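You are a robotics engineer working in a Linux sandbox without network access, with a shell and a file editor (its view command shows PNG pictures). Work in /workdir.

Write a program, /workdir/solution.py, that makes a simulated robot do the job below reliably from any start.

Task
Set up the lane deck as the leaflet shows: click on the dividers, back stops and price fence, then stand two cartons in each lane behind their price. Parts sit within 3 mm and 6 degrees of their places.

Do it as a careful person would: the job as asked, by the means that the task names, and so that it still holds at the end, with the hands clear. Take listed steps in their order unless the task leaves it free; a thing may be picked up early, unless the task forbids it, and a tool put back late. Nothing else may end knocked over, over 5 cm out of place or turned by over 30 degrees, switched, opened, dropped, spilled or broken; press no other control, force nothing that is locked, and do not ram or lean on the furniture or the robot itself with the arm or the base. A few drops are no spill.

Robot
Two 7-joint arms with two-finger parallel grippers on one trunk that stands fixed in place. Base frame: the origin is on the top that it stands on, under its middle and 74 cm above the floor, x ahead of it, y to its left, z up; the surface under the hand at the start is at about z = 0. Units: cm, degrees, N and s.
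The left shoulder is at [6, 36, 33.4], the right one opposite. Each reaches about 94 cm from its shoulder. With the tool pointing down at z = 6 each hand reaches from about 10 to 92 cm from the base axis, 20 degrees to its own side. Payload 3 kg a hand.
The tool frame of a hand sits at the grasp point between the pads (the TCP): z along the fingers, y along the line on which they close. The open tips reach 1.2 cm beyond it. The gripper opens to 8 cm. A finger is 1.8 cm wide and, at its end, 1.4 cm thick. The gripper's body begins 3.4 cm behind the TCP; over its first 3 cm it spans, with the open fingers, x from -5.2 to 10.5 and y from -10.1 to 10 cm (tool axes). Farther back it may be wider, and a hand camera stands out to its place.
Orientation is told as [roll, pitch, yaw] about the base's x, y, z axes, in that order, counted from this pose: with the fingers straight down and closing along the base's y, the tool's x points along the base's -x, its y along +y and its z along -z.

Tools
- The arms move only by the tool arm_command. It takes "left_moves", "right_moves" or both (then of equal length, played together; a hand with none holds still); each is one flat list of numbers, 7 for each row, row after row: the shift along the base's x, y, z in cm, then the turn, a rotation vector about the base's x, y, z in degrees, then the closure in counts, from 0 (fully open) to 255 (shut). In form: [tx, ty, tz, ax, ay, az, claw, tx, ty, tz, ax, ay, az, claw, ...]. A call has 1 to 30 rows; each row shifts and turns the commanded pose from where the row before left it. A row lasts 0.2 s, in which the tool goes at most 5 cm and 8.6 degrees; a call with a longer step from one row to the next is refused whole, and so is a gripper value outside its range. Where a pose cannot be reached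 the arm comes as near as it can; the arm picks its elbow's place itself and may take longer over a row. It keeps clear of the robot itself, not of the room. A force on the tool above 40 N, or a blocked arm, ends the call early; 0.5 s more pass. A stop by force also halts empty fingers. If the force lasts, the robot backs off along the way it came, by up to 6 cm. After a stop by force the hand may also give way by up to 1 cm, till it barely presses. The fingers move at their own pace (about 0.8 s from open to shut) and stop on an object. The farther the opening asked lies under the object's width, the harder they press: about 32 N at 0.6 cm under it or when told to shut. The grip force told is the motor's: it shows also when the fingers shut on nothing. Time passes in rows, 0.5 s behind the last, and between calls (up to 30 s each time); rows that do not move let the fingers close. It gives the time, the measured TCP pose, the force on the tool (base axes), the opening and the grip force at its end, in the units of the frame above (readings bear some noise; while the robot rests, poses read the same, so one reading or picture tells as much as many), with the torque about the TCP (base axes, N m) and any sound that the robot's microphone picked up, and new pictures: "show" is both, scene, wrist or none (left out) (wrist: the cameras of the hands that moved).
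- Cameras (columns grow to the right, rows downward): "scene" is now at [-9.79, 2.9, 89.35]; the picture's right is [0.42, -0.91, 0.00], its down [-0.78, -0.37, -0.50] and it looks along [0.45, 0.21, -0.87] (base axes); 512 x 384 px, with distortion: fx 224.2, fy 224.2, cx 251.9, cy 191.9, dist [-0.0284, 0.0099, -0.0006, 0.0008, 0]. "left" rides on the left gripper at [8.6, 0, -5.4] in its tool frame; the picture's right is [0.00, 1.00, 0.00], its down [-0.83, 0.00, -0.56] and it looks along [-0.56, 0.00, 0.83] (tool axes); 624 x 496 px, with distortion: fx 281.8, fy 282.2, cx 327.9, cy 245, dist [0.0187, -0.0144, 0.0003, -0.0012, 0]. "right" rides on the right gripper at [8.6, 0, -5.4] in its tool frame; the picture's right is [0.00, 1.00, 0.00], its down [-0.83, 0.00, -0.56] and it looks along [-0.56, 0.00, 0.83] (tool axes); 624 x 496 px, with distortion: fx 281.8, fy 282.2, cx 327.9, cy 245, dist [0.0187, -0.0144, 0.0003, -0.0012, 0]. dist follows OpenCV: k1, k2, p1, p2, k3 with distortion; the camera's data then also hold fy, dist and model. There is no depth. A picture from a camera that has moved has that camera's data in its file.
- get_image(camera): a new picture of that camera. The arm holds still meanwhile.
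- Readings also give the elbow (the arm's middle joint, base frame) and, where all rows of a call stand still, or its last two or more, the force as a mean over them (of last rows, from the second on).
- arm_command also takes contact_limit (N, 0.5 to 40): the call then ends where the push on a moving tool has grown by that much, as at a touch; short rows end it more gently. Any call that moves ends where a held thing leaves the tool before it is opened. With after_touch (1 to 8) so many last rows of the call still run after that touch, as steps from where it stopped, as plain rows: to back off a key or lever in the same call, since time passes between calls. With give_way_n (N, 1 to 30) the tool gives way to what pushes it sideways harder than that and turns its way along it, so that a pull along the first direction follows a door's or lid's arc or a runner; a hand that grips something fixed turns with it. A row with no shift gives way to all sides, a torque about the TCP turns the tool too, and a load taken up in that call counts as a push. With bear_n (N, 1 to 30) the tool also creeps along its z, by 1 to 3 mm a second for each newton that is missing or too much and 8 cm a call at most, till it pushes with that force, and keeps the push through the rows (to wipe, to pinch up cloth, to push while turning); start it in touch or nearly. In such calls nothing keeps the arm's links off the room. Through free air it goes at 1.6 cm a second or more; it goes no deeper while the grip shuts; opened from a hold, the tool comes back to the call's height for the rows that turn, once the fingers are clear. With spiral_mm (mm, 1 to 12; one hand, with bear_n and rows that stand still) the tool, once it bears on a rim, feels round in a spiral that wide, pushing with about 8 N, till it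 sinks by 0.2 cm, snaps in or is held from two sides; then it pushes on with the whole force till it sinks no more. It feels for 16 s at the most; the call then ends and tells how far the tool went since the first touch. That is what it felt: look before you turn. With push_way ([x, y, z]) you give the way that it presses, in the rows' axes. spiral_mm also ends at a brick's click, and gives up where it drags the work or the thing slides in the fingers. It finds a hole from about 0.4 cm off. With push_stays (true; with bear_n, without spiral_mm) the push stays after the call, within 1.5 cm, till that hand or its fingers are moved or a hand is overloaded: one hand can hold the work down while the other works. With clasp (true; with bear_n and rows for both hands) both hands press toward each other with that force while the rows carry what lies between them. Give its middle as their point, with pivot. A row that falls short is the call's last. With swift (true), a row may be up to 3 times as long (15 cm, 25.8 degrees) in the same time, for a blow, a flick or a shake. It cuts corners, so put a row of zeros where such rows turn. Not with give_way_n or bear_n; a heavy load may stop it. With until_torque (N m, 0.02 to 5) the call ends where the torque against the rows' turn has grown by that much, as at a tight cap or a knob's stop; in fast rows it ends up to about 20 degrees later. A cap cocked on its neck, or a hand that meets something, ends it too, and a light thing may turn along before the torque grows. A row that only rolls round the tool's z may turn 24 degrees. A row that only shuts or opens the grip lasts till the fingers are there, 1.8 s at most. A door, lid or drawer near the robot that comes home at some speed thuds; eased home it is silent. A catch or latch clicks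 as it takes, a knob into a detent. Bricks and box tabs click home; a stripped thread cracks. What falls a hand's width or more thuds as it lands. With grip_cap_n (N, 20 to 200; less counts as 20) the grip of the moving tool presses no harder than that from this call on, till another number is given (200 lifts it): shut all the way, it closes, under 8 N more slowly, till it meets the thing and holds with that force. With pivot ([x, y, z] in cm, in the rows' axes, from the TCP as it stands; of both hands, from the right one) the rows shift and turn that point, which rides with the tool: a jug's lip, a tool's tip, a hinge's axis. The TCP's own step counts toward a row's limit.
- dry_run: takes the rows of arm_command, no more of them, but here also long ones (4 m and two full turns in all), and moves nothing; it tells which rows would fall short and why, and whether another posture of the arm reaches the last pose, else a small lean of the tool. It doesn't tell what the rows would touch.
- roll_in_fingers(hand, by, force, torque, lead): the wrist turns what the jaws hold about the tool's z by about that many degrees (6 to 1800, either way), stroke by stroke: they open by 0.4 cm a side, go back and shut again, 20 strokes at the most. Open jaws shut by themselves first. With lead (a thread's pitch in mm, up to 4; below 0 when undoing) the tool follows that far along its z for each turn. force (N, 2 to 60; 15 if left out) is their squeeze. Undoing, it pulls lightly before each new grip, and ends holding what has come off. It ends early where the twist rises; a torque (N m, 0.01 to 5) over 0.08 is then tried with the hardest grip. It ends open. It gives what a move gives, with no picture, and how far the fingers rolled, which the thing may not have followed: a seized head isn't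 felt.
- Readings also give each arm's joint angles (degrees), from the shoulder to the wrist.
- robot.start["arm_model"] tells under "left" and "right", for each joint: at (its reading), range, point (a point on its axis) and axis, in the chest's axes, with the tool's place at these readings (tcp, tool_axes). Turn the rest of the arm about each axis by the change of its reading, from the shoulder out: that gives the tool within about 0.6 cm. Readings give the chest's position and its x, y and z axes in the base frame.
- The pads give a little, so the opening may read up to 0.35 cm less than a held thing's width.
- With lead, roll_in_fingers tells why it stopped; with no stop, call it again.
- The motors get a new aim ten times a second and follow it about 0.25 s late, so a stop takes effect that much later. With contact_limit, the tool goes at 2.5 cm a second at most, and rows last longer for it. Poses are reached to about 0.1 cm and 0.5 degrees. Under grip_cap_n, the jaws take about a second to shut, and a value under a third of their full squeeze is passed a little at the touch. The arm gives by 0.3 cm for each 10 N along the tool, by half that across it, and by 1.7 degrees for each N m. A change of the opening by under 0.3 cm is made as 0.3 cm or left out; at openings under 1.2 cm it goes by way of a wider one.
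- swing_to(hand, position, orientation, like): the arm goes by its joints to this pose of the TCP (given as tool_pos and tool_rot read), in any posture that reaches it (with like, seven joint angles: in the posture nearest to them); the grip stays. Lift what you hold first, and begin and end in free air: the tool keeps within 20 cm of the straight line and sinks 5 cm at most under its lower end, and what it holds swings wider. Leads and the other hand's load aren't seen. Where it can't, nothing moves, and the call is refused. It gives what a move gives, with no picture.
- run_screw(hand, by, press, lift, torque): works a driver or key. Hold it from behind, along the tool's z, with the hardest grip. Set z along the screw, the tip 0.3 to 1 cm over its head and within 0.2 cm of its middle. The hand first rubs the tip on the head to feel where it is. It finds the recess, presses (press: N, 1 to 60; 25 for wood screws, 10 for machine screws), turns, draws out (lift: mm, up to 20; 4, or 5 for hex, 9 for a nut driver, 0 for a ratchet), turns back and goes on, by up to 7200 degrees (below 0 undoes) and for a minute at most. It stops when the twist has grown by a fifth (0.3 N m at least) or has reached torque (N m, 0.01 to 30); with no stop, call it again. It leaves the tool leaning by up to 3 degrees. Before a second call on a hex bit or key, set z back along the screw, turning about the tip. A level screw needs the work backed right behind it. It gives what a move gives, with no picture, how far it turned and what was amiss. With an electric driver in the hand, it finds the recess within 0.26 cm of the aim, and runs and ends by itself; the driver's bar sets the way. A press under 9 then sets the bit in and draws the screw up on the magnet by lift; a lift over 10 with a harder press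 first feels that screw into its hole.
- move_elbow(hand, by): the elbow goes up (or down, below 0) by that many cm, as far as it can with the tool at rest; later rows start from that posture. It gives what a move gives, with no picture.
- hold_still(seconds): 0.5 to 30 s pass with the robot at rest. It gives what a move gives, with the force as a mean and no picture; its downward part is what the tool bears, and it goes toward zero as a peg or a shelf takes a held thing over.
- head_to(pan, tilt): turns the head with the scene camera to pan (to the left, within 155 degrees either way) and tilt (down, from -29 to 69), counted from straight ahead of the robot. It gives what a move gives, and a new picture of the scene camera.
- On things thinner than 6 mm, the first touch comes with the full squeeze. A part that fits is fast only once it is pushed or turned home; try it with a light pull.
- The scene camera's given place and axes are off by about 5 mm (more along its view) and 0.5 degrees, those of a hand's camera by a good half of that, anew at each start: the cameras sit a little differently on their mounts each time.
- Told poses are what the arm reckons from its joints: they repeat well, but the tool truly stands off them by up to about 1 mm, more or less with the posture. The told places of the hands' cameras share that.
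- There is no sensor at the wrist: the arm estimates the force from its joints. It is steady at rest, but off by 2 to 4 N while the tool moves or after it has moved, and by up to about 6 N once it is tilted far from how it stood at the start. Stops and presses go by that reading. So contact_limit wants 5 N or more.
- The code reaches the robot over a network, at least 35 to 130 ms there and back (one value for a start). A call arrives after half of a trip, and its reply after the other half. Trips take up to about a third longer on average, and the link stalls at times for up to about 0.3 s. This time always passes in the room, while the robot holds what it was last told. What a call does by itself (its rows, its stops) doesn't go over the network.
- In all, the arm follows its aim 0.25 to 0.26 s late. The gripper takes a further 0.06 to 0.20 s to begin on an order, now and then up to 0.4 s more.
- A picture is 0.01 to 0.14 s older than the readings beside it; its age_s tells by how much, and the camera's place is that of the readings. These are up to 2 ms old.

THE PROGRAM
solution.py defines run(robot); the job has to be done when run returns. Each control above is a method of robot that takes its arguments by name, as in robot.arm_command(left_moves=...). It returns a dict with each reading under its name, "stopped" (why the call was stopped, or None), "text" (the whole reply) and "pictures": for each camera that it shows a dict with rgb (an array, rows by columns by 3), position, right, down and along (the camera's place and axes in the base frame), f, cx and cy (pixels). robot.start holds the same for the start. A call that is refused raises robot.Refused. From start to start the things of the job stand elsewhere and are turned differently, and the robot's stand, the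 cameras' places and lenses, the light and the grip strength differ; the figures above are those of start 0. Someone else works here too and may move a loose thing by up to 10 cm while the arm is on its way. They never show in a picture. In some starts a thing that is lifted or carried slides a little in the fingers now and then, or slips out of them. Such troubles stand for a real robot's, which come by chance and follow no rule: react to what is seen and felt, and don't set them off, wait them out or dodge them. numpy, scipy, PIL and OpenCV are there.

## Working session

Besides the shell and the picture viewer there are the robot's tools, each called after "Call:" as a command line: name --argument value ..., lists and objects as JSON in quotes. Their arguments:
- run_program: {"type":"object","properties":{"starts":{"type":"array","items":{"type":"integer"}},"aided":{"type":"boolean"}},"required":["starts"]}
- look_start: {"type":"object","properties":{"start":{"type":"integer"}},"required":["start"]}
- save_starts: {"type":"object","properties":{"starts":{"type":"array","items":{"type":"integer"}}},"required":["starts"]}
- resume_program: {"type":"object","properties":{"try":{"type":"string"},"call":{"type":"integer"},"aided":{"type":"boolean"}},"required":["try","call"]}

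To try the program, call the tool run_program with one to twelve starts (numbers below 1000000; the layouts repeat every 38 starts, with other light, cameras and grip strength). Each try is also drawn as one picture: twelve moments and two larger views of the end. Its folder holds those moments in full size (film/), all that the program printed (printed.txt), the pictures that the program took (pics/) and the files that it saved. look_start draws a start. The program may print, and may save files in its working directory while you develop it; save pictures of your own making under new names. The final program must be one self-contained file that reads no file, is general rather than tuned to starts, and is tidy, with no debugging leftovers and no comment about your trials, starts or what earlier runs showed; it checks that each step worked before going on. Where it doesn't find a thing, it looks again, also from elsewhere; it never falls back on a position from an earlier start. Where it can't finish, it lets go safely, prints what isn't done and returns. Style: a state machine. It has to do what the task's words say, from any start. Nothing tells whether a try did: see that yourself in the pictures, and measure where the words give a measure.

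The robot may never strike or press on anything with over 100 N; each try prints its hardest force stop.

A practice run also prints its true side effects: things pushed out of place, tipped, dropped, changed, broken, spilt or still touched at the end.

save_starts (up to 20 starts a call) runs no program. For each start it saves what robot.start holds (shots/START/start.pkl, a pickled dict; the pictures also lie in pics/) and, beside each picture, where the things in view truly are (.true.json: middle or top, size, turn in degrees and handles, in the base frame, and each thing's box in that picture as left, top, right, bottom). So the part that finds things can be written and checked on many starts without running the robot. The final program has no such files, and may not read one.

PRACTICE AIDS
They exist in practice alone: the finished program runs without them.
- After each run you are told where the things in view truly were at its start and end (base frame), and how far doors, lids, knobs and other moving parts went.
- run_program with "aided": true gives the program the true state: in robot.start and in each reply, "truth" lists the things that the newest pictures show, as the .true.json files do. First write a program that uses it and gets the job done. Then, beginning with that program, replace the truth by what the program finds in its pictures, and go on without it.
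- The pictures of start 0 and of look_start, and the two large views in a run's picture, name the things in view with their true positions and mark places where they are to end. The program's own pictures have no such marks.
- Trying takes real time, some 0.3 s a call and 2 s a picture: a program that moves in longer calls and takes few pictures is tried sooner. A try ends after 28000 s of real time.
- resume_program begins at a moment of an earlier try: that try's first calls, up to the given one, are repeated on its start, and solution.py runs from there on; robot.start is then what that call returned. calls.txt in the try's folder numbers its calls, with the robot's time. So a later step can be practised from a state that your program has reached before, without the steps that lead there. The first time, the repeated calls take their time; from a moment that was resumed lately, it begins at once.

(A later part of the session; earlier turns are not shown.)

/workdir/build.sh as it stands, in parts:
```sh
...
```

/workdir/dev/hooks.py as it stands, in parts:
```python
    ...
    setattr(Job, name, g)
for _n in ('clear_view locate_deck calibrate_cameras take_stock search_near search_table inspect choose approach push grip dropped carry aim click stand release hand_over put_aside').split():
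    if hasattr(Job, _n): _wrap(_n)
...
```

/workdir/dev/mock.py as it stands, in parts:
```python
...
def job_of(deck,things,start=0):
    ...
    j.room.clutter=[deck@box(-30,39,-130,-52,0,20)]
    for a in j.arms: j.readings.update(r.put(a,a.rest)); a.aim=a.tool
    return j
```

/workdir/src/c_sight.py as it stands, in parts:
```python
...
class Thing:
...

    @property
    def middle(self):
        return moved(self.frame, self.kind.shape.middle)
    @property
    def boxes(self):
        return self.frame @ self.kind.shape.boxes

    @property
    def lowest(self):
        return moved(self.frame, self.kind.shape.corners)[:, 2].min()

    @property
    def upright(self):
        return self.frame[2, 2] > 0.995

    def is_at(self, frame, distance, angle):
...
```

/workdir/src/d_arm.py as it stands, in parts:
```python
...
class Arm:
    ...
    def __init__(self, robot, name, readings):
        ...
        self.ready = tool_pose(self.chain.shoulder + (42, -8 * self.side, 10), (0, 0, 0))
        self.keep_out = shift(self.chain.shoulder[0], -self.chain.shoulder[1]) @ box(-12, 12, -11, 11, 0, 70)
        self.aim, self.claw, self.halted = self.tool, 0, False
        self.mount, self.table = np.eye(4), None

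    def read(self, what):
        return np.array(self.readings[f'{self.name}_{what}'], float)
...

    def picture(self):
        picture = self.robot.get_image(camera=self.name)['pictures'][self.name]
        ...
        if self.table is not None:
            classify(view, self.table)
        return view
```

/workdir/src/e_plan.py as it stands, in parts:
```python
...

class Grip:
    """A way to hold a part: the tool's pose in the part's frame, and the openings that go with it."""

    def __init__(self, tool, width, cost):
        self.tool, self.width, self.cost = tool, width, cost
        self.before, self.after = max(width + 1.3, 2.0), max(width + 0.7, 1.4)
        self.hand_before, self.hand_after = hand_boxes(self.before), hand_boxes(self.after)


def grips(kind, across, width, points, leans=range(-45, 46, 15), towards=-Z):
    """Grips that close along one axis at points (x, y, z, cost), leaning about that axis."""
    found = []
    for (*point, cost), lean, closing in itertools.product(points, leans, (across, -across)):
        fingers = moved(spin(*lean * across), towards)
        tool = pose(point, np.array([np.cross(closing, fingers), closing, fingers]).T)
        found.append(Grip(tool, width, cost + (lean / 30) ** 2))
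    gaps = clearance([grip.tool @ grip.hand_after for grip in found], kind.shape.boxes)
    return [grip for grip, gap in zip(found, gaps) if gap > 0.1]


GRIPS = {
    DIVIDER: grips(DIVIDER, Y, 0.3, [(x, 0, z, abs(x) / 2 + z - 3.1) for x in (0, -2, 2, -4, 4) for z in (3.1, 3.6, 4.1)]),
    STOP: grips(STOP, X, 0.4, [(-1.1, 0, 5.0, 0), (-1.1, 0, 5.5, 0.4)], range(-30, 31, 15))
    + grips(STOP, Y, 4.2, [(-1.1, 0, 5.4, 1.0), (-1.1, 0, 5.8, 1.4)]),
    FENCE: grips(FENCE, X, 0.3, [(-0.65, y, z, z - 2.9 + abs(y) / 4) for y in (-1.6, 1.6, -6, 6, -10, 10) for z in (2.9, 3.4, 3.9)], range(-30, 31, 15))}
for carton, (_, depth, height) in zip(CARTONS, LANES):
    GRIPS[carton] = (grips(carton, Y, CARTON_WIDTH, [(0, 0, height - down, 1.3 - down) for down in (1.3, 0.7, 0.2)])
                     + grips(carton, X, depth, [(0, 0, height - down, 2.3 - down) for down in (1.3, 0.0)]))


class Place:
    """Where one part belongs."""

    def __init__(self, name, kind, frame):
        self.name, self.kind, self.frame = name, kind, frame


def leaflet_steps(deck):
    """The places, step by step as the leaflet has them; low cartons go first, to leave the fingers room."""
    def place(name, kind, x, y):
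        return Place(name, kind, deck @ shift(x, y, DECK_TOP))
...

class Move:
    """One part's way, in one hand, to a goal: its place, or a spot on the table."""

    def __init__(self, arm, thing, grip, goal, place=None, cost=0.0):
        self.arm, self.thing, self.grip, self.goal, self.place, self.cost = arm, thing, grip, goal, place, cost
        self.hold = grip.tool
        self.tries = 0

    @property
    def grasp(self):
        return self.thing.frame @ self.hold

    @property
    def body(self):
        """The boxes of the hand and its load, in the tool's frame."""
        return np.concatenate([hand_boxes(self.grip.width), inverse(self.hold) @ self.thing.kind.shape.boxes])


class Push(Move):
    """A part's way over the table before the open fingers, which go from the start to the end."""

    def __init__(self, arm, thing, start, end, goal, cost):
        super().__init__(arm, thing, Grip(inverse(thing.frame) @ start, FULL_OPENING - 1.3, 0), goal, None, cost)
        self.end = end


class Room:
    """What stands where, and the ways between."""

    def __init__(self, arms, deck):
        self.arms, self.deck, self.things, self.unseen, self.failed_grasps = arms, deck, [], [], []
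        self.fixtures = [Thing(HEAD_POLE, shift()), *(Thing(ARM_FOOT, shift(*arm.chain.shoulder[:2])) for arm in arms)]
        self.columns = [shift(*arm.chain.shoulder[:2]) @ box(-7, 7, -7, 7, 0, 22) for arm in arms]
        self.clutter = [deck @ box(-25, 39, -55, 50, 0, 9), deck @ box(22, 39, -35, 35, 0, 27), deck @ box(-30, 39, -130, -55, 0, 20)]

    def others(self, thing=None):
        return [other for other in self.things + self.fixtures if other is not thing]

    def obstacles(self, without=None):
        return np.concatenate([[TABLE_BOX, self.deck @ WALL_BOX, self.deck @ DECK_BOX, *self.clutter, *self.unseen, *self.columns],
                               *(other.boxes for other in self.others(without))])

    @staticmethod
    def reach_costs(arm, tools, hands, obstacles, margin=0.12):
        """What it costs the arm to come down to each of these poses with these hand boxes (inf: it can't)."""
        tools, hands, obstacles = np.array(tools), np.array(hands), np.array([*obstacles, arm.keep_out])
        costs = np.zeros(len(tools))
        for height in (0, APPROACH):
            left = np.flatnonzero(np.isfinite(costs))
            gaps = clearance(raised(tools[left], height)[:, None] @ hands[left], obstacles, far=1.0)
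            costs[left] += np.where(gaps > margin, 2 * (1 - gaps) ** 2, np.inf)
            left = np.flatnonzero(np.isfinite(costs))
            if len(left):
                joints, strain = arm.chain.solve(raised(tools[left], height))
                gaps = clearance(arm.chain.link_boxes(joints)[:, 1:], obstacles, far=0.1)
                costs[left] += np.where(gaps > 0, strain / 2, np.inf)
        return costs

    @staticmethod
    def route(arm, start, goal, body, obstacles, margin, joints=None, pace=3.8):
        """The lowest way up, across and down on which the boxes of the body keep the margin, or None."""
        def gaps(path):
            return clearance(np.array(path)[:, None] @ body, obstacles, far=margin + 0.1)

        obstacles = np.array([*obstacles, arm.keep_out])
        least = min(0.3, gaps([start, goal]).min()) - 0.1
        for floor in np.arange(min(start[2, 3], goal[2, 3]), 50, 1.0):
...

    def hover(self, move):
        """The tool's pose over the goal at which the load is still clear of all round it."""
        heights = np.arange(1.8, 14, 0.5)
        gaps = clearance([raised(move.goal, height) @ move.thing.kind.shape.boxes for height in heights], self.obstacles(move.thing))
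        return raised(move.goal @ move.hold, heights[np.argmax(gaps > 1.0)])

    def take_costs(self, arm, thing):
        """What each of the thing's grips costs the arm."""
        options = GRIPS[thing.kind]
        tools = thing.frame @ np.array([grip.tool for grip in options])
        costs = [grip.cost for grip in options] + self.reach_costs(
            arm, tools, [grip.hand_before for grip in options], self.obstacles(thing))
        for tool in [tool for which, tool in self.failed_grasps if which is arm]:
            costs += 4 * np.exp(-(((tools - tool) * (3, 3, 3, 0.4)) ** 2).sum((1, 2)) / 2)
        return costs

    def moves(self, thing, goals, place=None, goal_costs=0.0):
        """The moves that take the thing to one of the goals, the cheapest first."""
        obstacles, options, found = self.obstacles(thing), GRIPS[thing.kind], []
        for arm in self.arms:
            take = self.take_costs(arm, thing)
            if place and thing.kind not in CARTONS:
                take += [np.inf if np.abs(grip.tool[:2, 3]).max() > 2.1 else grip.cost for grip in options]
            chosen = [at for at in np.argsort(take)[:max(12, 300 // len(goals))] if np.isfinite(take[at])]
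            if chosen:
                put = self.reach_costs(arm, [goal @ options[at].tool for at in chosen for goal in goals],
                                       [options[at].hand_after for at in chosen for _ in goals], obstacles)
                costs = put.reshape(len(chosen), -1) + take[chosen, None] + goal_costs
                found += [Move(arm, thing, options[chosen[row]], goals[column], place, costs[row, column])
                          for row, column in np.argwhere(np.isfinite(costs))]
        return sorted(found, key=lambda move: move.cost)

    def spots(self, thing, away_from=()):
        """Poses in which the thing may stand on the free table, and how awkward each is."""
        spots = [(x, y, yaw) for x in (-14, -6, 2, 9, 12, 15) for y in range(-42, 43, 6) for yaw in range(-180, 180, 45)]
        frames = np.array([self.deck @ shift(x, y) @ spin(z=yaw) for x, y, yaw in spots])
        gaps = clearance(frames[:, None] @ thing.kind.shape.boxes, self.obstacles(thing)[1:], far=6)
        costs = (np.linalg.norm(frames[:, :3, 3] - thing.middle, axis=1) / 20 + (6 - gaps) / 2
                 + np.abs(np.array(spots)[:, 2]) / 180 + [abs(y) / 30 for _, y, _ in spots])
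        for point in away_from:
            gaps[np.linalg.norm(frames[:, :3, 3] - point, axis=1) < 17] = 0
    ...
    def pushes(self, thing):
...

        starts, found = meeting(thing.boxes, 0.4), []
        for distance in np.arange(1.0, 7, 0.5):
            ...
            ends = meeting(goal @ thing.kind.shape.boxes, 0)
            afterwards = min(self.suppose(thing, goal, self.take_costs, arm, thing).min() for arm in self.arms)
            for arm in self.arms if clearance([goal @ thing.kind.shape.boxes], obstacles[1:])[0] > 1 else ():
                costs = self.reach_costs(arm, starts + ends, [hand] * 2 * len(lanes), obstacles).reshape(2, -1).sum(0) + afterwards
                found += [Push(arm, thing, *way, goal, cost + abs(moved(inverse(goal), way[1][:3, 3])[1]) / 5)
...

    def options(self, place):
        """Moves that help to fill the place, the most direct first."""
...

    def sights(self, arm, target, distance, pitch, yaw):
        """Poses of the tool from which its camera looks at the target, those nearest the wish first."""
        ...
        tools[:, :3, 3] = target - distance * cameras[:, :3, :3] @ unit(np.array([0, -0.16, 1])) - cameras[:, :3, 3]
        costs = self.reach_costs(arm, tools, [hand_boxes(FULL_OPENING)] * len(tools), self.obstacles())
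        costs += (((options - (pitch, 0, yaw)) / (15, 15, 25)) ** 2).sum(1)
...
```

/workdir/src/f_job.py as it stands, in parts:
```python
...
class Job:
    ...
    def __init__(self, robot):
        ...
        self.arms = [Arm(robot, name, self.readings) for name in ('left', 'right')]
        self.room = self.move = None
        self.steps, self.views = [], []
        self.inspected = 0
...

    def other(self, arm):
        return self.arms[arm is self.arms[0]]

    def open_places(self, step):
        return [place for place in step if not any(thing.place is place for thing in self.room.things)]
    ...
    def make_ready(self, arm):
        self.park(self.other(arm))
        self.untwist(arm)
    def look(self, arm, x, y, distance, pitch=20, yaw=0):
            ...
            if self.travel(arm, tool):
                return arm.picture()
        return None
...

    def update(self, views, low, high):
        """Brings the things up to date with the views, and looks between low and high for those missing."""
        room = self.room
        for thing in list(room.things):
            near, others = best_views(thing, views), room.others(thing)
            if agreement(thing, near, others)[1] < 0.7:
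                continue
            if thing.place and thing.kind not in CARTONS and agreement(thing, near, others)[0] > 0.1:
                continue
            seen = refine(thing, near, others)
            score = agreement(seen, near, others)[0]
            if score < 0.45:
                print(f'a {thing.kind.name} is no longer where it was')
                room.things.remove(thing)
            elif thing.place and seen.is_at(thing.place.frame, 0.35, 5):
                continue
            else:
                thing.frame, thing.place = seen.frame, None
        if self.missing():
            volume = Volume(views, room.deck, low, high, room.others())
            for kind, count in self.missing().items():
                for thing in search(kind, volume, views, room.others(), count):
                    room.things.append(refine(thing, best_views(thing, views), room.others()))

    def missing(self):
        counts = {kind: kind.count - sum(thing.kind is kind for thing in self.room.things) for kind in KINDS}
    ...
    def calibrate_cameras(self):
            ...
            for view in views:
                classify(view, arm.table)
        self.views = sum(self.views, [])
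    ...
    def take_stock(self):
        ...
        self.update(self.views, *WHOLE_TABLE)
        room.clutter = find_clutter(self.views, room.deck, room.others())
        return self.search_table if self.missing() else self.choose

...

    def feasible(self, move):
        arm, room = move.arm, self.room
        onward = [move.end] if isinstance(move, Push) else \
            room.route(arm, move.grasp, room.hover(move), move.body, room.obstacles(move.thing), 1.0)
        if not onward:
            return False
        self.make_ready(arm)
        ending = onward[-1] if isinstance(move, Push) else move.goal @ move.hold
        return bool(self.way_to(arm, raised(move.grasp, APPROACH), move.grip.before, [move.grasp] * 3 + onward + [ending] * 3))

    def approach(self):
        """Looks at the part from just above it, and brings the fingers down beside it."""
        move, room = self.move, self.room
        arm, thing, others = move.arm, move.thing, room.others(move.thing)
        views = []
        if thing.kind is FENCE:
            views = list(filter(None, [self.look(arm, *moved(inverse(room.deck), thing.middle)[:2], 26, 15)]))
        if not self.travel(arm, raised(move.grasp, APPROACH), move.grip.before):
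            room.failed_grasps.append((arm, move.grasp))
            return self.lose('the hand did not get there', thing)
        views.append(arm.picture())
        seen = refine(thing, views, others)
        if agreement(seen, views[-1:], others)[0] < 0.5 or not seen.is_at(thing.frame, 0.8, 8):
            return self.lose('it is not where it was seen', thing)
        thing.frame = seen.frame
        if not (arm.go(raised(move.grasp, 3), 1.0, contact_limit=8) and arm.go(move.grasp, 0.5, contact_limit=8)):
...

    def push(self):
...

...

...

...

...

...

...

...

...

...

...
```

```bash
cd /workdir && cp -r src bak/src_04 && python3 - <<'E'
from dev.sub import *
between(P,'class Grip:','class Place:','''class Grip:
    """A way to hold a part: the tool's pose in the part's frame, its way out in its own, and the openings."""

    def __init__(self, tool, width, cost=0.0, way_out=-Z):
        self.tool, self.width, self.cost, self.way_out = tool, width, cost, way_out
        self.before, self.after = max(width + 1.3, 2.0), max(width + 0.7, 1.4)
        self.hand_before, self.hand_after = hand_boxes(self.before), hand_boxes(self.after)
        self.stands = tool[2, 2] < -0.4 and moved(tool, CUBE @ self.hand_after[:, :3, :3].swapaxes(1, 2)
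                                                  + self.hand_after[:, None, :3, 3])[..., 2].min() > 0.15

    def backed(self, tool, distance=APPROACH):
        return tool @ shift(*distance * self.way_out)


def grips(kind, across, width, points, leans=range(0, 360, 15), towards=-Z):
    """Grips that close along one axis at points (x, y, z, cost), leaning about that axis."""
    found = []
    for (*point, cost), lean, closing in itertools.product(points, leans, (across, -across)):
        fingers = moved(spin(*lean * across), towards)
        found.append(Grip(pose(point, np.array([np.cross(closing, fingers), closing, fingers]).T), width, cost))
    gaps = clearance([grip.tool @ grip.hand_after for grip in found], kind.shape.boxes)
    return [grip for grip, gap in zip(found, gaps) if gap > 0.09]


def top_grips(kind, across, width, points, lean):
    """Grips on a standing part, which the hand leaves straight upwards."""
    return [Grip(grip.tool, width, grip.cost + (math.degrees(math.acos(min(1, -grip.tool[2, 2]))) / 30) ** 2, grip.tool[2, :3])
            for grip in grips(kind, across, width, points, range(-lean, lean + 1, 15)) if grip.stands]


OPEN_HAND = Grip(TOOL_DOWN, FULL_OPENING - 1.3)
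ALONG_DIVIDER, ALONG_FENCE = (0, -2, 2, -4, 4), (-1.6, 1.6, -6, 6, -10, 10)
TOP_GRIPS = {
    DIVIDER: top_grips(DIVIDER, Y, 0.3, [(x, 0, z, abs(x) / 2 + z - 3.1) for x in ALONG_DIVIDER for z in (3.1, 3.6, 4.1)], 45),
    STOP: top_grips(STOP, X, 0.4, [(-1.1, 0, 5.0, 0), (-1.1, 0, 5.5, 0.4)], 30)
    + top_grips(STOP, Y, 4.2, [(-1.1, 0, 5.4, 1.0), (-1.1, 0, 5.8, 1.4)], 45),
    FENCE: top_grips(FENCE, X, 0.3, [(-0.65, y, z, z - 2.9 + abs(y) / 4) for y in ALONG_FENCE for z in (2.9, 3.4, 3.9)], 30)}
ALL_GRIPS = {
    DIVIDER: grips(DIVIDER, Y, 0.3, [(x, 0, z, abs(x) / 8 + z / 2 - 1.3) for x in (*ALONG_DIVIDER, -5.5, 5.5) for z in (2.6, 3.6)])
    + grips(DIVIDER, Y, 1.6, [(x, 0, z, 0.5 - z) for x in (*ALONG_DIVIDER, -5.5, 5.5) for z in (0.3, -0.4)])
    + [grip for side in (1, -1) for grip in grips(DIVIDER, Z, FOOT, [(x, 1.5 * side, FOOT / 2, 1) for x in (*ALONG_DIVIDER, -5.2, 5.2)],
                                                  [0], -side * Y)],
    STOP: grips(STOP, X, 0.4, [(-1.1, y, z, 0) for y in (0, -1.4, 1.4) for z in (4.6, 5.2)])
    + grips(STOP, Y, 4.2, [(0.4, 0, 0.4, 0), (1.0, 0, 0.4, 0.4), (-0.7, 0, 0.6, 0.2), (-1.4, 0, 0.6, 0.5), (-1.1, 0, 3, 1), (-1.1, 0, 5, 1)])
    + grips(STOP, Z, FOOT, [(0.8, y, FOOT / 2, 0.5) for y in (-1.6, 1.6)], towards=-X),
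    FENCE: grips(FENCE, X, 0.3, [(-0.65, y, z, abs(y) / 4 + z - 2.6) for y in ALONG_FENCE for z in (2.6, 3.6)])
    + grips(FENCE, Z, FOOT, [(x, y, FOOT / 2, abs(y) / 4) for x in (0.9, 1.2) for y in ALONG_FENCE], towards=-X)
    + grips(FENCE, X, 1.6, [(0, y, z, abs(y) / 4 + 0.5 - z) for y in ALONG_FENCE for z in (0.3, -0.4)])
    + grips(FENCE, Z, 3.4, [(x, y, 1.7, abs(y) / 4 + 1) for x in (-0.7, -1.3) for y in ALONG_FENCE], (-15, 0, 15), X)
    + grips(FENCE, spin(y=27)[2, :3], 3.75, [(-0.95, y, 1.21, abs(y) / 4 + 2) for y in ALONG_FENCE], [0], spin(y=27)[0, :3])}
for carton, (_, depth, height) in zip(CARTONS, LANES):
    TOP_GRIPS[carton] = (top_grips(carton, Y, CARTON_WIDTH, [(0, 0, height - down, 1.3 - down) for down in (1.3, 0.7, 0.2)], 45)
                         + top_grips(carton, X, depth, [(0, 0, height - down, 2.3 - down) for down in (1.3, 0.0)], 45))
    ALL_GRIPS[carton] = (
        grips(carton, Y, CARTON_WIDTH, [(x * depth, 0, z, abs(x)) for x in (0, -0.25, 0.25, -0.5, 0.5) for z in (0.9, height / 2, height - 0.9)])
        + grips(carton, X, depth, [(0, y, z, abs(y) / 6) for y in (0, -1.7, 1.7) for z in (0.9, height / 2, height - 0.9)]))


''')
between(P,'class Move:','class Room:','''class Move:
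    """One part's way, in one hand, to a goal: its place, or a spot on the table."""

    def __init__(self, arm, thing, grip, goal, place=None, cost=0.0):
        self.arm, self.thing, self.grip, self.goal, self.place, self.cost = arm, thing, grip, goal, place, cost
        self.hold = grip.tool
        self.tries = 0

    @property
    def grasp(self):
        return self.thing.frame @ self.hold

    @property
    def held(self):
        """The part's pose, reckoned from the hand's."""
        return self.arm.tool @ inverse(self.hold)

    @property
    def body(self):
        """The boxes of the hand and its load, in the tool's frame."""
        return np.concatenate([hand_boxes(self.grip.width), inverse(self.hold) @ self.thing.kind.shape.boxes])


class Handover(Move):
    """A fallen part's way to a pose in the air, in which the other hand can take it by its top."""


class Push(Move):
    """A part's way over the table before the open fingers, which go from the start to the end."""

    def __init__(self, arm, thing, start, end, goal, cost):
        super().__init__(arm, thing, Grip(inverse(thing.frame) @ start, OPEN_HAND.width, 0, start[2, :3]), goal, None, cost)
        self.end = end


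''')
between(P,'    def others(self','    @staticmethod\n    def route(','''    def others(self, thing=None):
        return [other for other in (*self.things, *self.fixtures, Thing(DECK, self.deck)) if other is not thing]

    def obstacles(self, without=None):
        return np.concatenate([[TABLE_BOX, self.deck @ WALL_BOX, *self.clutter, *self.unseen, *self.columns],
                               *(other.boxes for other in self.others(without))])

    @staticmethod
    def reach_costs(arm, tools, options, obstacles, taking=True):
        """What it costs the arm to come to, or leave, each of these poses with these grips (inf: it can't)."""
        tools, obstacles = np.array(tools), np.array([*obstacles, *arm.keep_out])
        hands = np.array([grip.hand_before if taking else grip.hand_after for grip in options])
        ways_out = (tools[:, :3, :3] @ np.array([grip.way_out for grip in options])[..., None])[..., 0]
        costs = np.zeros(len(tools))
        for distance, whole_arm in ((0, False), (APPROACH / 2, False), (APPROACH, False), (0, True), (APPROACH, True)):
            left = np.flatnonzero(np.isfinite(costs))
            if not len(left):
                break
            poses = tools[left]
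            poses[:, :3, 3] += distance * ways_out[left]
            if whole_arm:
                joints, strain = arm.chain.solve(poses)
                costs[left] += np.where(clearance(arm.chain.link_boxes(joints)[:, 1:], obstacles, far=0.1) > 0, strain / 2, np.inf)
            else:
                gaps = clearance(poses[:, None] @ hands[left], obstacles, far=1.0)
                costs[left] += np.where(gaps > 0.12, (1 if distance else 2) * (1 - gaps) ** 2, np.inf)
        return costs

''')
sub(P,"obstacles = np.array([*obstacles, arm.keep_out])\n        least","obstacles = np.array([*obstacles, *arm.keep_out])\n        least")
between(P,'    def hover(self','    def spots(self','''    def hover(self, move):
        """The tool's pose over the goal at which the load is still clear of all round it."""
        heights = np.arange(0 if isinstance(move, Handover) else 1.8, 14, 0.5)
        gaps = clearance([raised(move.goal, height) @ move.thing.kind.shape.boxes for height in heights], self.obstacles(move.thing))
        return raised(move.goal @ move.hold, heights[np.argmax(gaps > 1.0)])

    def takes(self, arm, thing, options=None):
        """The grips with which the arm can take the thing, as (cost, grip), the cheapest first."""
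        options = options or (TOP_GRIPS if thing.upright else ALL_GRIPS)[thing.kind]
        tools = thing.frame @ np.array([grip.tool for grip in options])
        costs = [grip.cost for grip in options] + self.reach_costs(arm, tools, options, self.obstacles(thing))
        costs += 0 if thing.upright else 3 * (1 + tools[:, 2, 2])
        for tool in [tool for which, tool in self.failed_grasps if which is arm]:
            costs += 4 * np.exp(-(((tools - tool) * (3, 3, 3, 0.4)) ** 2).sum((1, 2)) / 2)
        return [(costs[at], options[at]) for at in np.argsort(costs) if np.isfinite(costs[at])]

    def moves(self, thing, goals, place=None, goal_costs=0.0):
        """The moves that stand the thing at one of the goals, the cheapest first."""
        found = []
        for arm in self.arms:
            takes = [(cost, grip) for cost, grip in self.takes(arm, thing) if grip.stands]
            if place and thing.kind not in CARTONS:
                takes = [(cost + grip.cost, grip) for cost, grip in takes if np.abs(grip.tool[:2, 3]).max() < 2.1]
            for cost, grip in takes[:max(12, 300 // len(goals))]:
                costs = cost + goal_costs + self.reach_costs(arm, goals @ grip.tool, [grip] * len(goals), self.obstacles(thing), False)
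                found += [Move(arm, thing, grip, goal, place, cost) for goal, cost in zip(goals, costs) if np.isfinite(cost)]
        return sorted(found, key=lambda move: move.cost)

    def handovers(self, thing):
        """The moves that hold the thing out to the other hand, the cheapest first."""
        tops, obstacles, found = TOP_GRIPS[thing.kind], self.obstacles(thing), []
        for giver in self.arms:
            pairs = []
            for cost, grip in self.takes(giver, thing)[:40]:
                costs = [top.cost / 2 for top in tops] + crowding([top.tool @ top.hand_before for top in tops], grip.tool @ grip.hand_after)
                pairs += [(cost + costs[at], grip, tops[at]) for at in np.argsort(costs)[:2] if np.isfinite(costs[at])]
            for cost, grip, top in sorted(pairs, key=lambda pair: pair[0])[:8]:
                found += self.meetings(giver, thing, grip, top, cost, obstacles)
        return sorted(found, key=lambda move: move.cost)

    def meetings(self, giver, thing, grip, top, cost, obstacles):
        """The best handovers from one grip to another, with the two hands leaning towards each other."""
        between = unit(grip.tool[:3, 2] + top.tool[:3, 2] + 0.01 * top.tool[:3, 0])
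        tips = [pose(rotation=Rotation.align_vectors([-Z], [unit(between + bias * top.tool[:3, 2])])[0].as_matrix()) for bias in (0, 1)]
        turns = [spin(z=yaw) @ tip @ shift(*-thing.kind.shape.middle) for tip in tips for yaw in range(0, 360, 30)]
        turns = [turn for turn in turns if (turn @ (grip.tool - top.tool))[1, 2] * giver.side <= 0]
        frames = np.array([shift(*point) @ turn for point in grid((26, 36, 44), (-12, 0, 12), (14, 20)).reshape(-1, 3) for turn in turns])
        costs = cost + frames[:, 2, 3] / 6 + self.reach_costs(giver, frames @ grip.tool, [grip] * len(frames), obstacles, False)
        frames, costs = frames[np.isfinite(costs)], costs[np.isfinite(costs)]
        if not len(frames):
            return []
        costs += self.reach_costs(giver.partner, frames @ top.tool, [top] * len(frames), obstacles)
        costs += 3 - clearance(shift(z=-14) @ frames[:, None] @ thing.kind.shape.boxes, obstacles[1:]).clip(0)
        links = [arm.chain.link_boxes(arm.chain.solve(frames @ one.tool)[0]) for arm, one in ((giver, grip), (giver.partner, top))]
        costs += crowding(*links)
        return [Handover(giver, thing, grip, frames[at], None, costs[at]) for at in np.argsort(costs)[:3] if np.isfinite(costs[at])]

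''')
sub(P,'class Place:','''def crowding(first, second):
    """What it costs that the boxes of one arm come near those of the other."""
    gaps = clearance(first, second, far=7.0)
    return np.where(gaps > 2, 7 - gaps, np.inf)


class Place:''')
sub(P,"afterwards = min(self.suppose(thing, goal, self.take_costs, arm, thing).min() for arm in self.arms)",
      "afterwards = min([cost for arm in self.arms for cost, _ in self.suppose(thing, goal, self.takes, arm, thing)], default=np.inf)")
sub(P,"[hand] * 2 * len(lanes), obstacles)","[upwards] * 2 * len(lanes), obstacles)")
sub(P,"        starts, found = meeting(thing.boxes, 0.4), []","        starts, upwards, found = meeting(thing.boxes, 0.4), OPEN_HAND, []")
sub(P,"[hand_boxes(FULL_OPENING)] * len(tools), self.obstacles())","[OPEN_HAND] * len(tools), self.obstacles())")
between(P,'    def options(self','    def sights(self','''    def shifts(self, thing, away_from=()):
        """Moves that bring the thing nearer to standing free on the table."""
        spots, costs = self.spots(thing, away_from)
        yield from self.moves(thing, spots, None, costs)[:200:8]
        if not thing.upright:
            yield from self.handovers(thing)[:12]

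    def options(self, place):
        """Moves that help to fill the place, the most direct first."""
        goals, loose = np.array(place.kind.twins(place.frame)), [thing for thing in self.things if not thing.place]
        on_deck = [thing for thing in loose if clearance([thing.boxes], [self.deck @ DECK_BOX @ np.diag((1, 1, 12, 1))])[0] < 0]
        intruders = [thing for thing in on_deck if clearance([thing.boxes], place.frame @ place.kind.shape.boxes)[0] < 0.1]
        fitting = [thing for thing in loose if thing.kind is place.kind and set(intruders) <= {thing}]
        for thing in on_deck:
            if thing in fitting and thing.upright:
                yield from self.moves(thing, goals, place)[:6]
            yield from self.shifts(thing)
        moves = [move for thing in fitting if thing.upright for move in self.moves(thing, goals, place)]
        yield from sorted(moves, key=lambda move: move.cost + np.linalg.norm(move.thing.middle - place.frame[:3, 3]) / 15
                          + move.arm.parked)[:12]
        for thing in sorted(fitting, key=lambda thing: not thing.upright):
            for move in self.shifts(thing):
                if not thing.upright or not thing.is_at(move.goal, 3, 20) and self.suppose(thing, move.goal, self.moves, thing, goals, place):
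                    yield move
            if thing.kind is FENCE:
                yield from self.pushes(thing)[:6]
        cramped = [thing.middle for thing in (intruders or fitting)[:1]] + [place.frame[:3, 3]]
        gaps = [np.linalg.norm(thing.middle - cramped, axis=1).min() for thing in loose]
        for thing in [loose[at] for at in np.argsort(gaps) if 0 < gaps[at] < 15]:
            yield from self.shifts(thing, cramped)

''')
sub(S,"self.frame[2, 2] > 0.995","self.frame[2, 2] > 0.9995")
# arm
sub(A,"        self.keep_out = shift(self.chain.shoulder[0], -self.chain.shoulder[1]) @ box(-12, 12, -11, 11, 0, 70)\n","")
sub(A,"        self.mount, self.table = np.eye(4), None\n","        self.mount, self.table = np.eye(4), None\n        self.partner, self.waiting = None, False\n")
sub(A,'''    @property
    def drift(self):''','''    def boxes(self):
        return np.concatenate([self.tool @ hand_boxes(self.opening), self.chain.link_boxes(self.joints[None])[0]])

    @property
    def keep_out(self):
        """The room that the other arm takes up: its shoulder or, while it waits in a handover, all of it."""
        shoulder = shift(*self.partner.chain.shoulder[:2]) @ box(-12, 12, -11, 11, 0, 70)
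        return [shoulder, *(self.partner.boxes() if self.partner.waiting else ())]

    @property
    def drift(self):''')
sub(A,"    def picture(self):","    def picture(self, deck):")
sub(A,"classify(view, self.table)","classify(view, self.table, deck)")
sub(J,"arm.picture()","arm.picture(self.room.deck)",0)
sub(J,"classify(view, arm.table)","classify(view, arm.table, self.room.deck)")
sub(J,'''    def other(self, arm):
        return self.arms[arm is self.arms[0]]

''','')
sub(J,"self.other(arm)","arm.partner",0)
sub(J,"        self.room = self.move = None\n","        self.arms[0].partner, self.arms[1].partner = self.arms[::-1]\n        self.room = self.move = None\n")
between(J,'    def update(self','    def missing(self','''    def update(self, views, low, high):
        """Brings the things between low and high up to date with the views, and looks there for those missing."""
        room = self.room
        for thing in list(room.things):
            near, others = best_views(thing, views), room.others(thing)
            score, shown = agreement(thing, near, others)
            spot = moved(inverse(room.deck), thing.middle)[:2]
            if shown < 0.7 or (spot < low).any() or (spot > high).any() or thing.place and thing.kind not in CARTONS and score > 0.2:
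                continue
            seen, score = relocate(thing, near, others)
            if score < 0.55:
                print(f'a {thing.kind.name} is no longer where it was')
                room.things.remove(thing)
            elif not (thing.place and seen.is_at(thing.place.frame, 0.35, 5)):
                thing.frame, thing.place = seen.frame, None
        if self.missing():
            volume = Volume(views, room.deck, low, high, room.others())
            for kind, count in self.missing().items():
                likely = [place.frame for step in self.steps for place in self.open_places(step) if place.kind is kind]
                room.things += Search(kind, volume, views, room.others()).find(count, likely)

''')
sub(J,"        room.clutter = find_clutter(self.views, room.deck, room.others())\n","        room.clutter, self.views = find_clutter(self.views, room.deck, room.others()), []\n")
between(J,'    def feasible(self','    def push(self','''    def feasible(self, move):
        arm, room = move.arm, self.room
        onward = [move.end] if isinstance(move, Push) else \\
            room.route(arm, move.grasp, room.hover(move), move.body, room.obstacles(move.thing), 1.0)
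        if not onward:
            return False
        self.make_ready(arm)
        ending = onward[-1] if isinstance(move, Push) else move.goal @ move.hold
        return bool(self.way_to(arm, move.grip.backed(move.grasp), move.grip.before, [move.grasp] * 3 + onward + [ending] * 3))

    def approach(self):
        """Looks at the part from close by, and brings the fingers beside it."""
        move, room = self.move, self.room
        arm, thing = move.arm, move.thing
        views = []
        if thing.kind is FENCE:
            views = list(filter(None, [self.look(arm, *moved(inverse(room.deck), thing.middle)[:2], 26, 15)]))
        if not self.travel(arm, move.grip.backed(move.grasp), move.grip.before):
            return self.failed_grasp('the hand did not get there')
        views.append(arm.picture(room.deck))
        seen, score = relocate(thing, views, room.others(thing))
        if score < 0.45 or not seen.is_at(thing.frame, 0.8, 8):
            return self.lose('it is not where it was seen', thing)
        thing.frame = seen.frame
        for other in room.things:
            if not other.place and np.linalg.norm(other.middle - thing.middle) < 18:
                score, shown = agreement(other, views[-1:], room.others(other))
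                if score < 0 and shown > 0.6:
                    return self.lose('it is not where it was seen', other)
        if not self.close_in(move):
            return self.failed_grasp('the fingers met something')
        return self.push if isinstance(move, Push) else self.grip

    @staticmethod
    def close_in(move):
        """Takes the fingers the last of the way to the part; if they meet something, they go back."""
        arm = move.arm
        arrived = arm.go(move.grip.backed(move.grasp, 3), 1.0, contact_limit=8) and arm.go(move.grasp, 0.5, contact_limit=8)
        if not arrived and apart(arm.tool, move.grasp)[0] > 0.3:
            arm.go(move.grip.backed(arm.aim), 1.5)
            return False
        return True

    def failed_grasp(self, text):
        self.room.failed_grasps.append((self.move.arm, self.move.grasp))
        return self.lose(text, self.move.thing)

''')
between(J,'    def grip(self','    def aim(self','''    def grip(self):
        move = self.move
        move.arm.move_fingers(0)
        if self.holds(move) and self.note_hold(move) > 0.25:
            return self.carry
        self.let_go(move)
        return self.failed_grasp('the grip missed it')

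    def note_hold(self, move):
        """Notes how the part sits in the fingers and how it looks there; gives how well the picture bears that out."""
        arm, others = move.arm, self.room.others(move.thing)
        view = arm.picture(self.room.deck)
        seen = refine(move.thing, [view], others, IN_HAND, arm.tool, FINE)
        move.hold, move.looks = inverse(move.thing.frame) @ arm.tool, inverse(arm.tool) @ seen.frame
        score, shown = agreement(seen, [view], others)
        return score if shown > 0.4 else 1.0

    @staticmethod
    def holds(move):
        return abs(move.arm.opening - move.grip.width + 0.05) < 0.2 + 0.03 * move.grip.width

    @staticmethod
    def let_go(move):
        move.arm.move_fingers(move.grip.after)
        move.arm.go(move.grip.backed(move.arm.aim), 1.5)

    def dropped(self):
        move = self.move
        back = move.thing.frame[:3, 3] - move.held[:3, 3]
        move.thing.frame = shift(*unit(back) * min(5, np.linalg.norm(back))) @ move.held
        self.let_go(move)
        return self.lose('it slipped from the fingers', move.thing)

    def carry(self):
        move, room = self.move, self.room
        arm = move.arm
        path = room.route(arm, arm.tool, room.hover(move), move.body, room.obstacles(move.thing), 1.0, arm.joints, CARRYING_PACE)
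        arrived = path is not None and arm.follow(path)
        if not self.holds(move):
            return self.dropped
        if not arrived:
            arm.go(raised(arm.aim, 3), 1.0, contact_limit=8)
            return self.setback(f'{move.thing.kind.name}: its way is barred', self.put_aside)
        arm.raise_elbow()
        return self.aim

''')
sub(J,"        return self.click if move.place and","        if isinstance(move, Handover):\n            return self.take_over\n        return self.click if move.place and")
sub(J,'    def click(self):','''    def take_over(self):
        """The other hand grips the part by its top; then the first one lets go and leaves."""
        given, room = self.move, self.room
        giver, arm, thing = given.arm, given.arm.partner, given.thing
        thing.frame, giver.waiting = given.held, True
        takes = room.takes(arm, thing, TOP_GRIPS[thing.kind])
        moves = [Move(arm, thing, grip, thing.frame, None, cost / 2 + crowding([thing.frame @ grip.tool @ grip.hand_before], giver.boxes())[0])
                 for cost, grip in takes]
        moves = sorted([move for move in moves if np.isfinite(move.cost)], key=lambda move: move.cost)[:15]
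        move = next((move for move in moves if self.way_to(arm, move.grip.backed(move.grasp), move.grip.before, [move.grasp] * 3)), None)
        taken = move and self.travel(arm, move.grip.backed(move.grasp), move.grip.before) and self.close_in(move)
        if taken:
            arm.move_fingers(0)
            taken = self.holds(move)
            self.let_go(given if taken else move)
        stays, leaves = (move, giver) if taken else (given, arm)
        stays.arm.waiting, leaves.waiting = True, False
        self.park(leaves)
        stays.arm.waiting, self.move = False, stays
        if not self.holds(stays):
            return self.dropped
        if not taken:
            return self.setback(f'{thing.kind.name}: the other hand did not get it', self.put_down)
        self.note_hold(move)
        return self.put_aside

    def click(self):''')
sub(J,"            arm.go(raised(move.target, -0.03), 0.3, contact_limit=7)","            arm.go(raised(move.target, -0.03 if move.place else -0.3), 0.3, contact_limit=7)")
between(J,'    def put_aside(self','    def release(self','''    def put_aside(self):
        """Sends the part in the hand to a free spot on the table."""
        move, room = self.move, self.room
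        arm, thing, obstacles = move.arm, move.thing, room.obstacles(move.thing)
        thing.frame, move.tries = move.held, move.tries + 1
        spots, costs = room.spots(thing, [move.goal[:3, 3]] if move.tries > 1 and not move.place else [])
        costs += room.reach_costs(arm, spots @ move.hold, [move.grip] * len(spots), obstacles, False)
        for at in np.argsort(costs)[:20 if move.tries < 4 and not isinstance(move, Handover) else 0]:
            move.goal, move.place = spots[at], None
            path = np.isfinite(costs[at]) and room.route(arm, arm.tool, room.hover(move), move.body, obstacles, 1.0, arm.joints)
            if path and arm.can_follow(path + [move.goal @ move.hold] * 3):
                return self.carry
        return self.put_down

    def put_down(self):
        """Lowers the part in the hand onto whatever is below it."""
        move = self.move
        move.thing.frame = move.held
        move.arm.go(raised(move.arm.tool, -move.thing.lowest), 0.5, contact_limit=7)
        self.let_go(move)
        return self.lose('it was put down where it hung', move.thing)

''')
sub(H,"hand_over put_aside","take_over put_aside put_down")
sub('dev/mock.py',"    for a in j.arms: j.readings","    for a in j.arms: j.readings")
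E
sh build.sh; cat > tmp/p2.py <<'E'
# offline planning for fallen parts
from dev.mock import *
t0=time.time(); print({k.name:(len(TOP_GRIPS[k]),len(ALL_GRIPS[k])) for k in KINDS})
e=L('runs/018_start7/log.pkl')[21]; deck=e['deck']
for kind in (DIVIDER,STOP,FENCE,CARTONS[0],CARTONS[2]):
  for rest in kind.rests[1:]:
    for yaw in ((0,100) if kind is not FENCE else (0,180)):
        j=job_of(deck,[x for x in e['things'] if x[0]=='leaflet' or 'carton' in x[0] and kind not in CARTONS]); r=j.room
        t=Thing(kind,deck@(shift(0,30) if kind is not FENCE else shift(12,10))@spin(z=yaw)@rest); r.things.append(t); t0=time.time()
        m=next((m for m in r.shifts(t) if j.feasible(m)),None)
        print(kind.name,rest[2,:3],yaw,m and (type(m).__name__,m.arm.name,'%.1f'%m.cost,m.grip.tool[:3,3],m.grip.width,'take z',m.grasp[:3,2],'put z',(m.goal@m.hold)[:3,2],m.goal[:3,3]),'%.1f s'%(time.time()-t0),flush=True)
E
python3 -m tmp.p2 2>&1 | sed 's/array//g; s/[(),]//g' | cut -c1-220
```

```text
1937 solution.py
{'rose soap carton': 70 568 'air freshener carton': 70 544 'flush block carton': 70 524 'moth ball carton': 70 576 'back stop': 44 372 'price fence': 150 366 'divider': 150 488}
divider [ 0.    0.98 -0.21] 0 'Handover' 'left' '10.2' [5.2  1.5  0.42] 0.85 'take z' [-0.    0.21 -0.98] 'put z' [-0.15 -0.69 -0.71] [ 43.31 -10.59  18.77] 4.2 s
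divider [ 0.    0.98 -0.21] 100 'Handover' 'right' '10.1' [-5.2   1.5   0.42] 0.85 'take z' [-0.2  -0.04 -0.98] 'put z' [-0.15  0.69 -0.71] [43.31 10.59 18.77] 3.8 s
back stop [1. 0. 0.] 0 'Handover' 'left' '8.4' [1.  0.  0.4] 4.2 'take z' [-0.26 -0.   -0.97] 'put z' [ 1. -0. -0.] [43.27 12.   11.3 ] 3.9 s
back stop [1. 0. 0.] 100 'Handover' 'right' '8.7' [1.  0.  0.4] 4.2 'take z' [ 0.05 -0.25 -0.97] 'put z' [-0.4   0.68 -0.61] [45.11 -1.93 18.31] 6.5 s
back stop [0. 1. 0.] 0 'Move' 'left' '2.9' [-1.1  1.4  5.2] 0.4 'take z' [-0.    0.87 -0.5 ] 'put z' [-0.35 -0.35 -0.87] [35.37 26.02  0.  ] 1.4 s
back stop [0. 1. 0.] 100 'Move' 'left' '1.6' [-1.1  1.4  5.2] 0.4 'take z' [-0.49 -0.09 -0.87] 'put z' [ 0.   -0.87 -0.5 ] [35.37 26.02  0.  ] 1.6 s
back stop [ 0. -1.  0.] 0 'Move' 'left' '3.7' [-1.1 -1.4  5.2] 0.4 'take z' [ 0.   -0.87 -0.5 ] 'put z' [-0.35 -0.35 -0.87] [42.37 26.04  0.  ] 5.6 s
back stop [ 0. -1.  0.] 100 None 0.5 s
back stop [-0.91  0.   -0.42] 0 'Handover' 'right' '8.6' [-1.4  0.   0.6] 4.2 'take z' [-0.17 -0.   -0.98] 'put z' [-0.4   0.69 -0.61] [45.13 -1.91 18.3 ] 18.4 s
back stop [-0.91  0.   -0.42] 100 'Handover' 'right' '8.4' [-1.4  0.   0.6] 4.2 'take z' [-0.02  0.09 -1.  ] 'put z' [-0.43  0.73 -0.53] [44.02 -2.62 19.02] 3.7 s
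price fence [1. 0. 0.] 0 'Handover' 'left' '7.0' [ 1.2  -6.    0.42] 0.85 'take z' [-0.    0.5  -0.87] 'put z' [ 0.45 -0.84 -0.29] [43.44  0.25 18.41] 4.9 s
price fence [1. 0. 0.] 180 'Handover' 'right' '6.3' [1.2  6.   0.42] 0.85 'take z' [ 0.  0. -1.] 'put z' [ 0.92  0.05 -0.38] [43.35 12.4  12.48] 4.5 s
price fence [-0.89  0.   -0.45] 0 'Handover' 'right' '9.9' [-0.95 -6.    1.21] 3.75 'take z' [ 0. -0. -1.] 'put z' [ 0.89  0.44 -0.05] [43.05 12.01 18.59] 3.5 s
price fence [-0.89  0.   -0.45] 180 'Handover' 'left' '10.0' [-0.95 -6.    1.21] 3.75 'take z' [-0. -0. -1.] 'put z' [-0.73 -0.43 -0.53] [37.44 12.37 19.17] 3.9 s
rose soap carton [-1.  0.  0.] 0 'Move' 'left' '2.7' [-1.4  0.   7.6] 5.5 'take z' [-0.5  -0.   -0.87] 'put z' [ 0.87  0.   -0.5 ] [48.49 -3.93  0.  ] 3.3 s
rose soap carton [-1.  0.  0.] 100 'Move' 'left' '5.5' [-1.4  0.   7.6] 5.5 'take z' [ 0.15 -0.85 -0.5 ] 'put z' [ 0.35 -0.35 -0.87] [45.35 32.05  0.  ] 59.1 s
rose soap carton [0. 1. 0.] 0 'Move' 'left' '2.3' [0.  0.  7.6] 2.8 'take z' [-0.    0.71 -0.71] 'put z' [-0.5  -0.5  -0.71] [35.37 26.02  0.  ] 1.3 s
rose soap carton [0. 1. 0.] 100 'Move' 'left' '1.7' [0.  0.  7.6] 2.8 'take z' [-0.49 -0.09 -0.87] 'put z' [ 0.   -0.87 -0.5 ] [35.37 26.02  0.  ] 1.5 s
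rose soap carton [ 0.  0. -1.] 0 'Handover' 'right' '6.0' [0.  0.  0.9] 5.5 'take z' [-0. -0. -1.] 'put z' [0. 1. 0.] [36.   -4.25 20.  ] 2.9 s
rose soap carton [ 0.  0. -1.] 100 'Handover' 'right' '6.0' [0.  0.  0.9] 5.5 'take z' [ 0. -0. -1.] 'put z' [0. 1. 0.] [36.   -4.25 20.  ] 3.1 s
flush block carton [-1.  0.  0.] 0 'Move' 'left' '2.5' [-0.9  0.   6.1] 5.5 'take z' [-0.5  -0.   -0.87] 'put z' [ 0.61  0.61 -0.5 ] [42.37 26.04  0.  ] 3.4 s
flush block carton [-1.  0.  0.] 100 'Move' 'left' '4.3' [-1.8  0.   3.5] 5.5 'take z' [ 0.15 -0.85 -0.5 ] 'put z' [ 0.35 -0.35 -0.87] [45.37 26.06  0.  ] 7.8 s
flush block carton [0. 1. 0.] 0 'Move' 'left' '2.3' [0.  0.  6.1] 3.6 'take z' [-0.    0.71 -0.71] 'put z' [-0.5  -0.5  -0.71] [35.37 26.02  0.  ] 1.3 s
flush block carton [0. 1. 0.] 100 'Move' 'left' '1.7' [0.  0.  6.1] 3.6 'take z' [-0.49 -0.09 -0.87] 'put z' [ 0.   -0.87 -0.5 ] [35.37 26.02  0.  ] 1.6 s
flush block carton [ 0.  0. -1.] 0 'Handover' 'right' '7.7' [0.  0.  0.9] 3.6 'take z' [ 0. -0. -1.] 'put z' [-0.  1.  0.] [36.  -3.5 20. ] 3.2 s
flush block carton [ 0.  0. -1.] 100 'Handover' 'right' '7.6' [0.  0.  0.9] 3.6 'take z' [-0.49 -0.09 -0.87] 'put z' [-0.01  0.97 -0.26] [44.07  8.62 13.09] 3.8 s
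```

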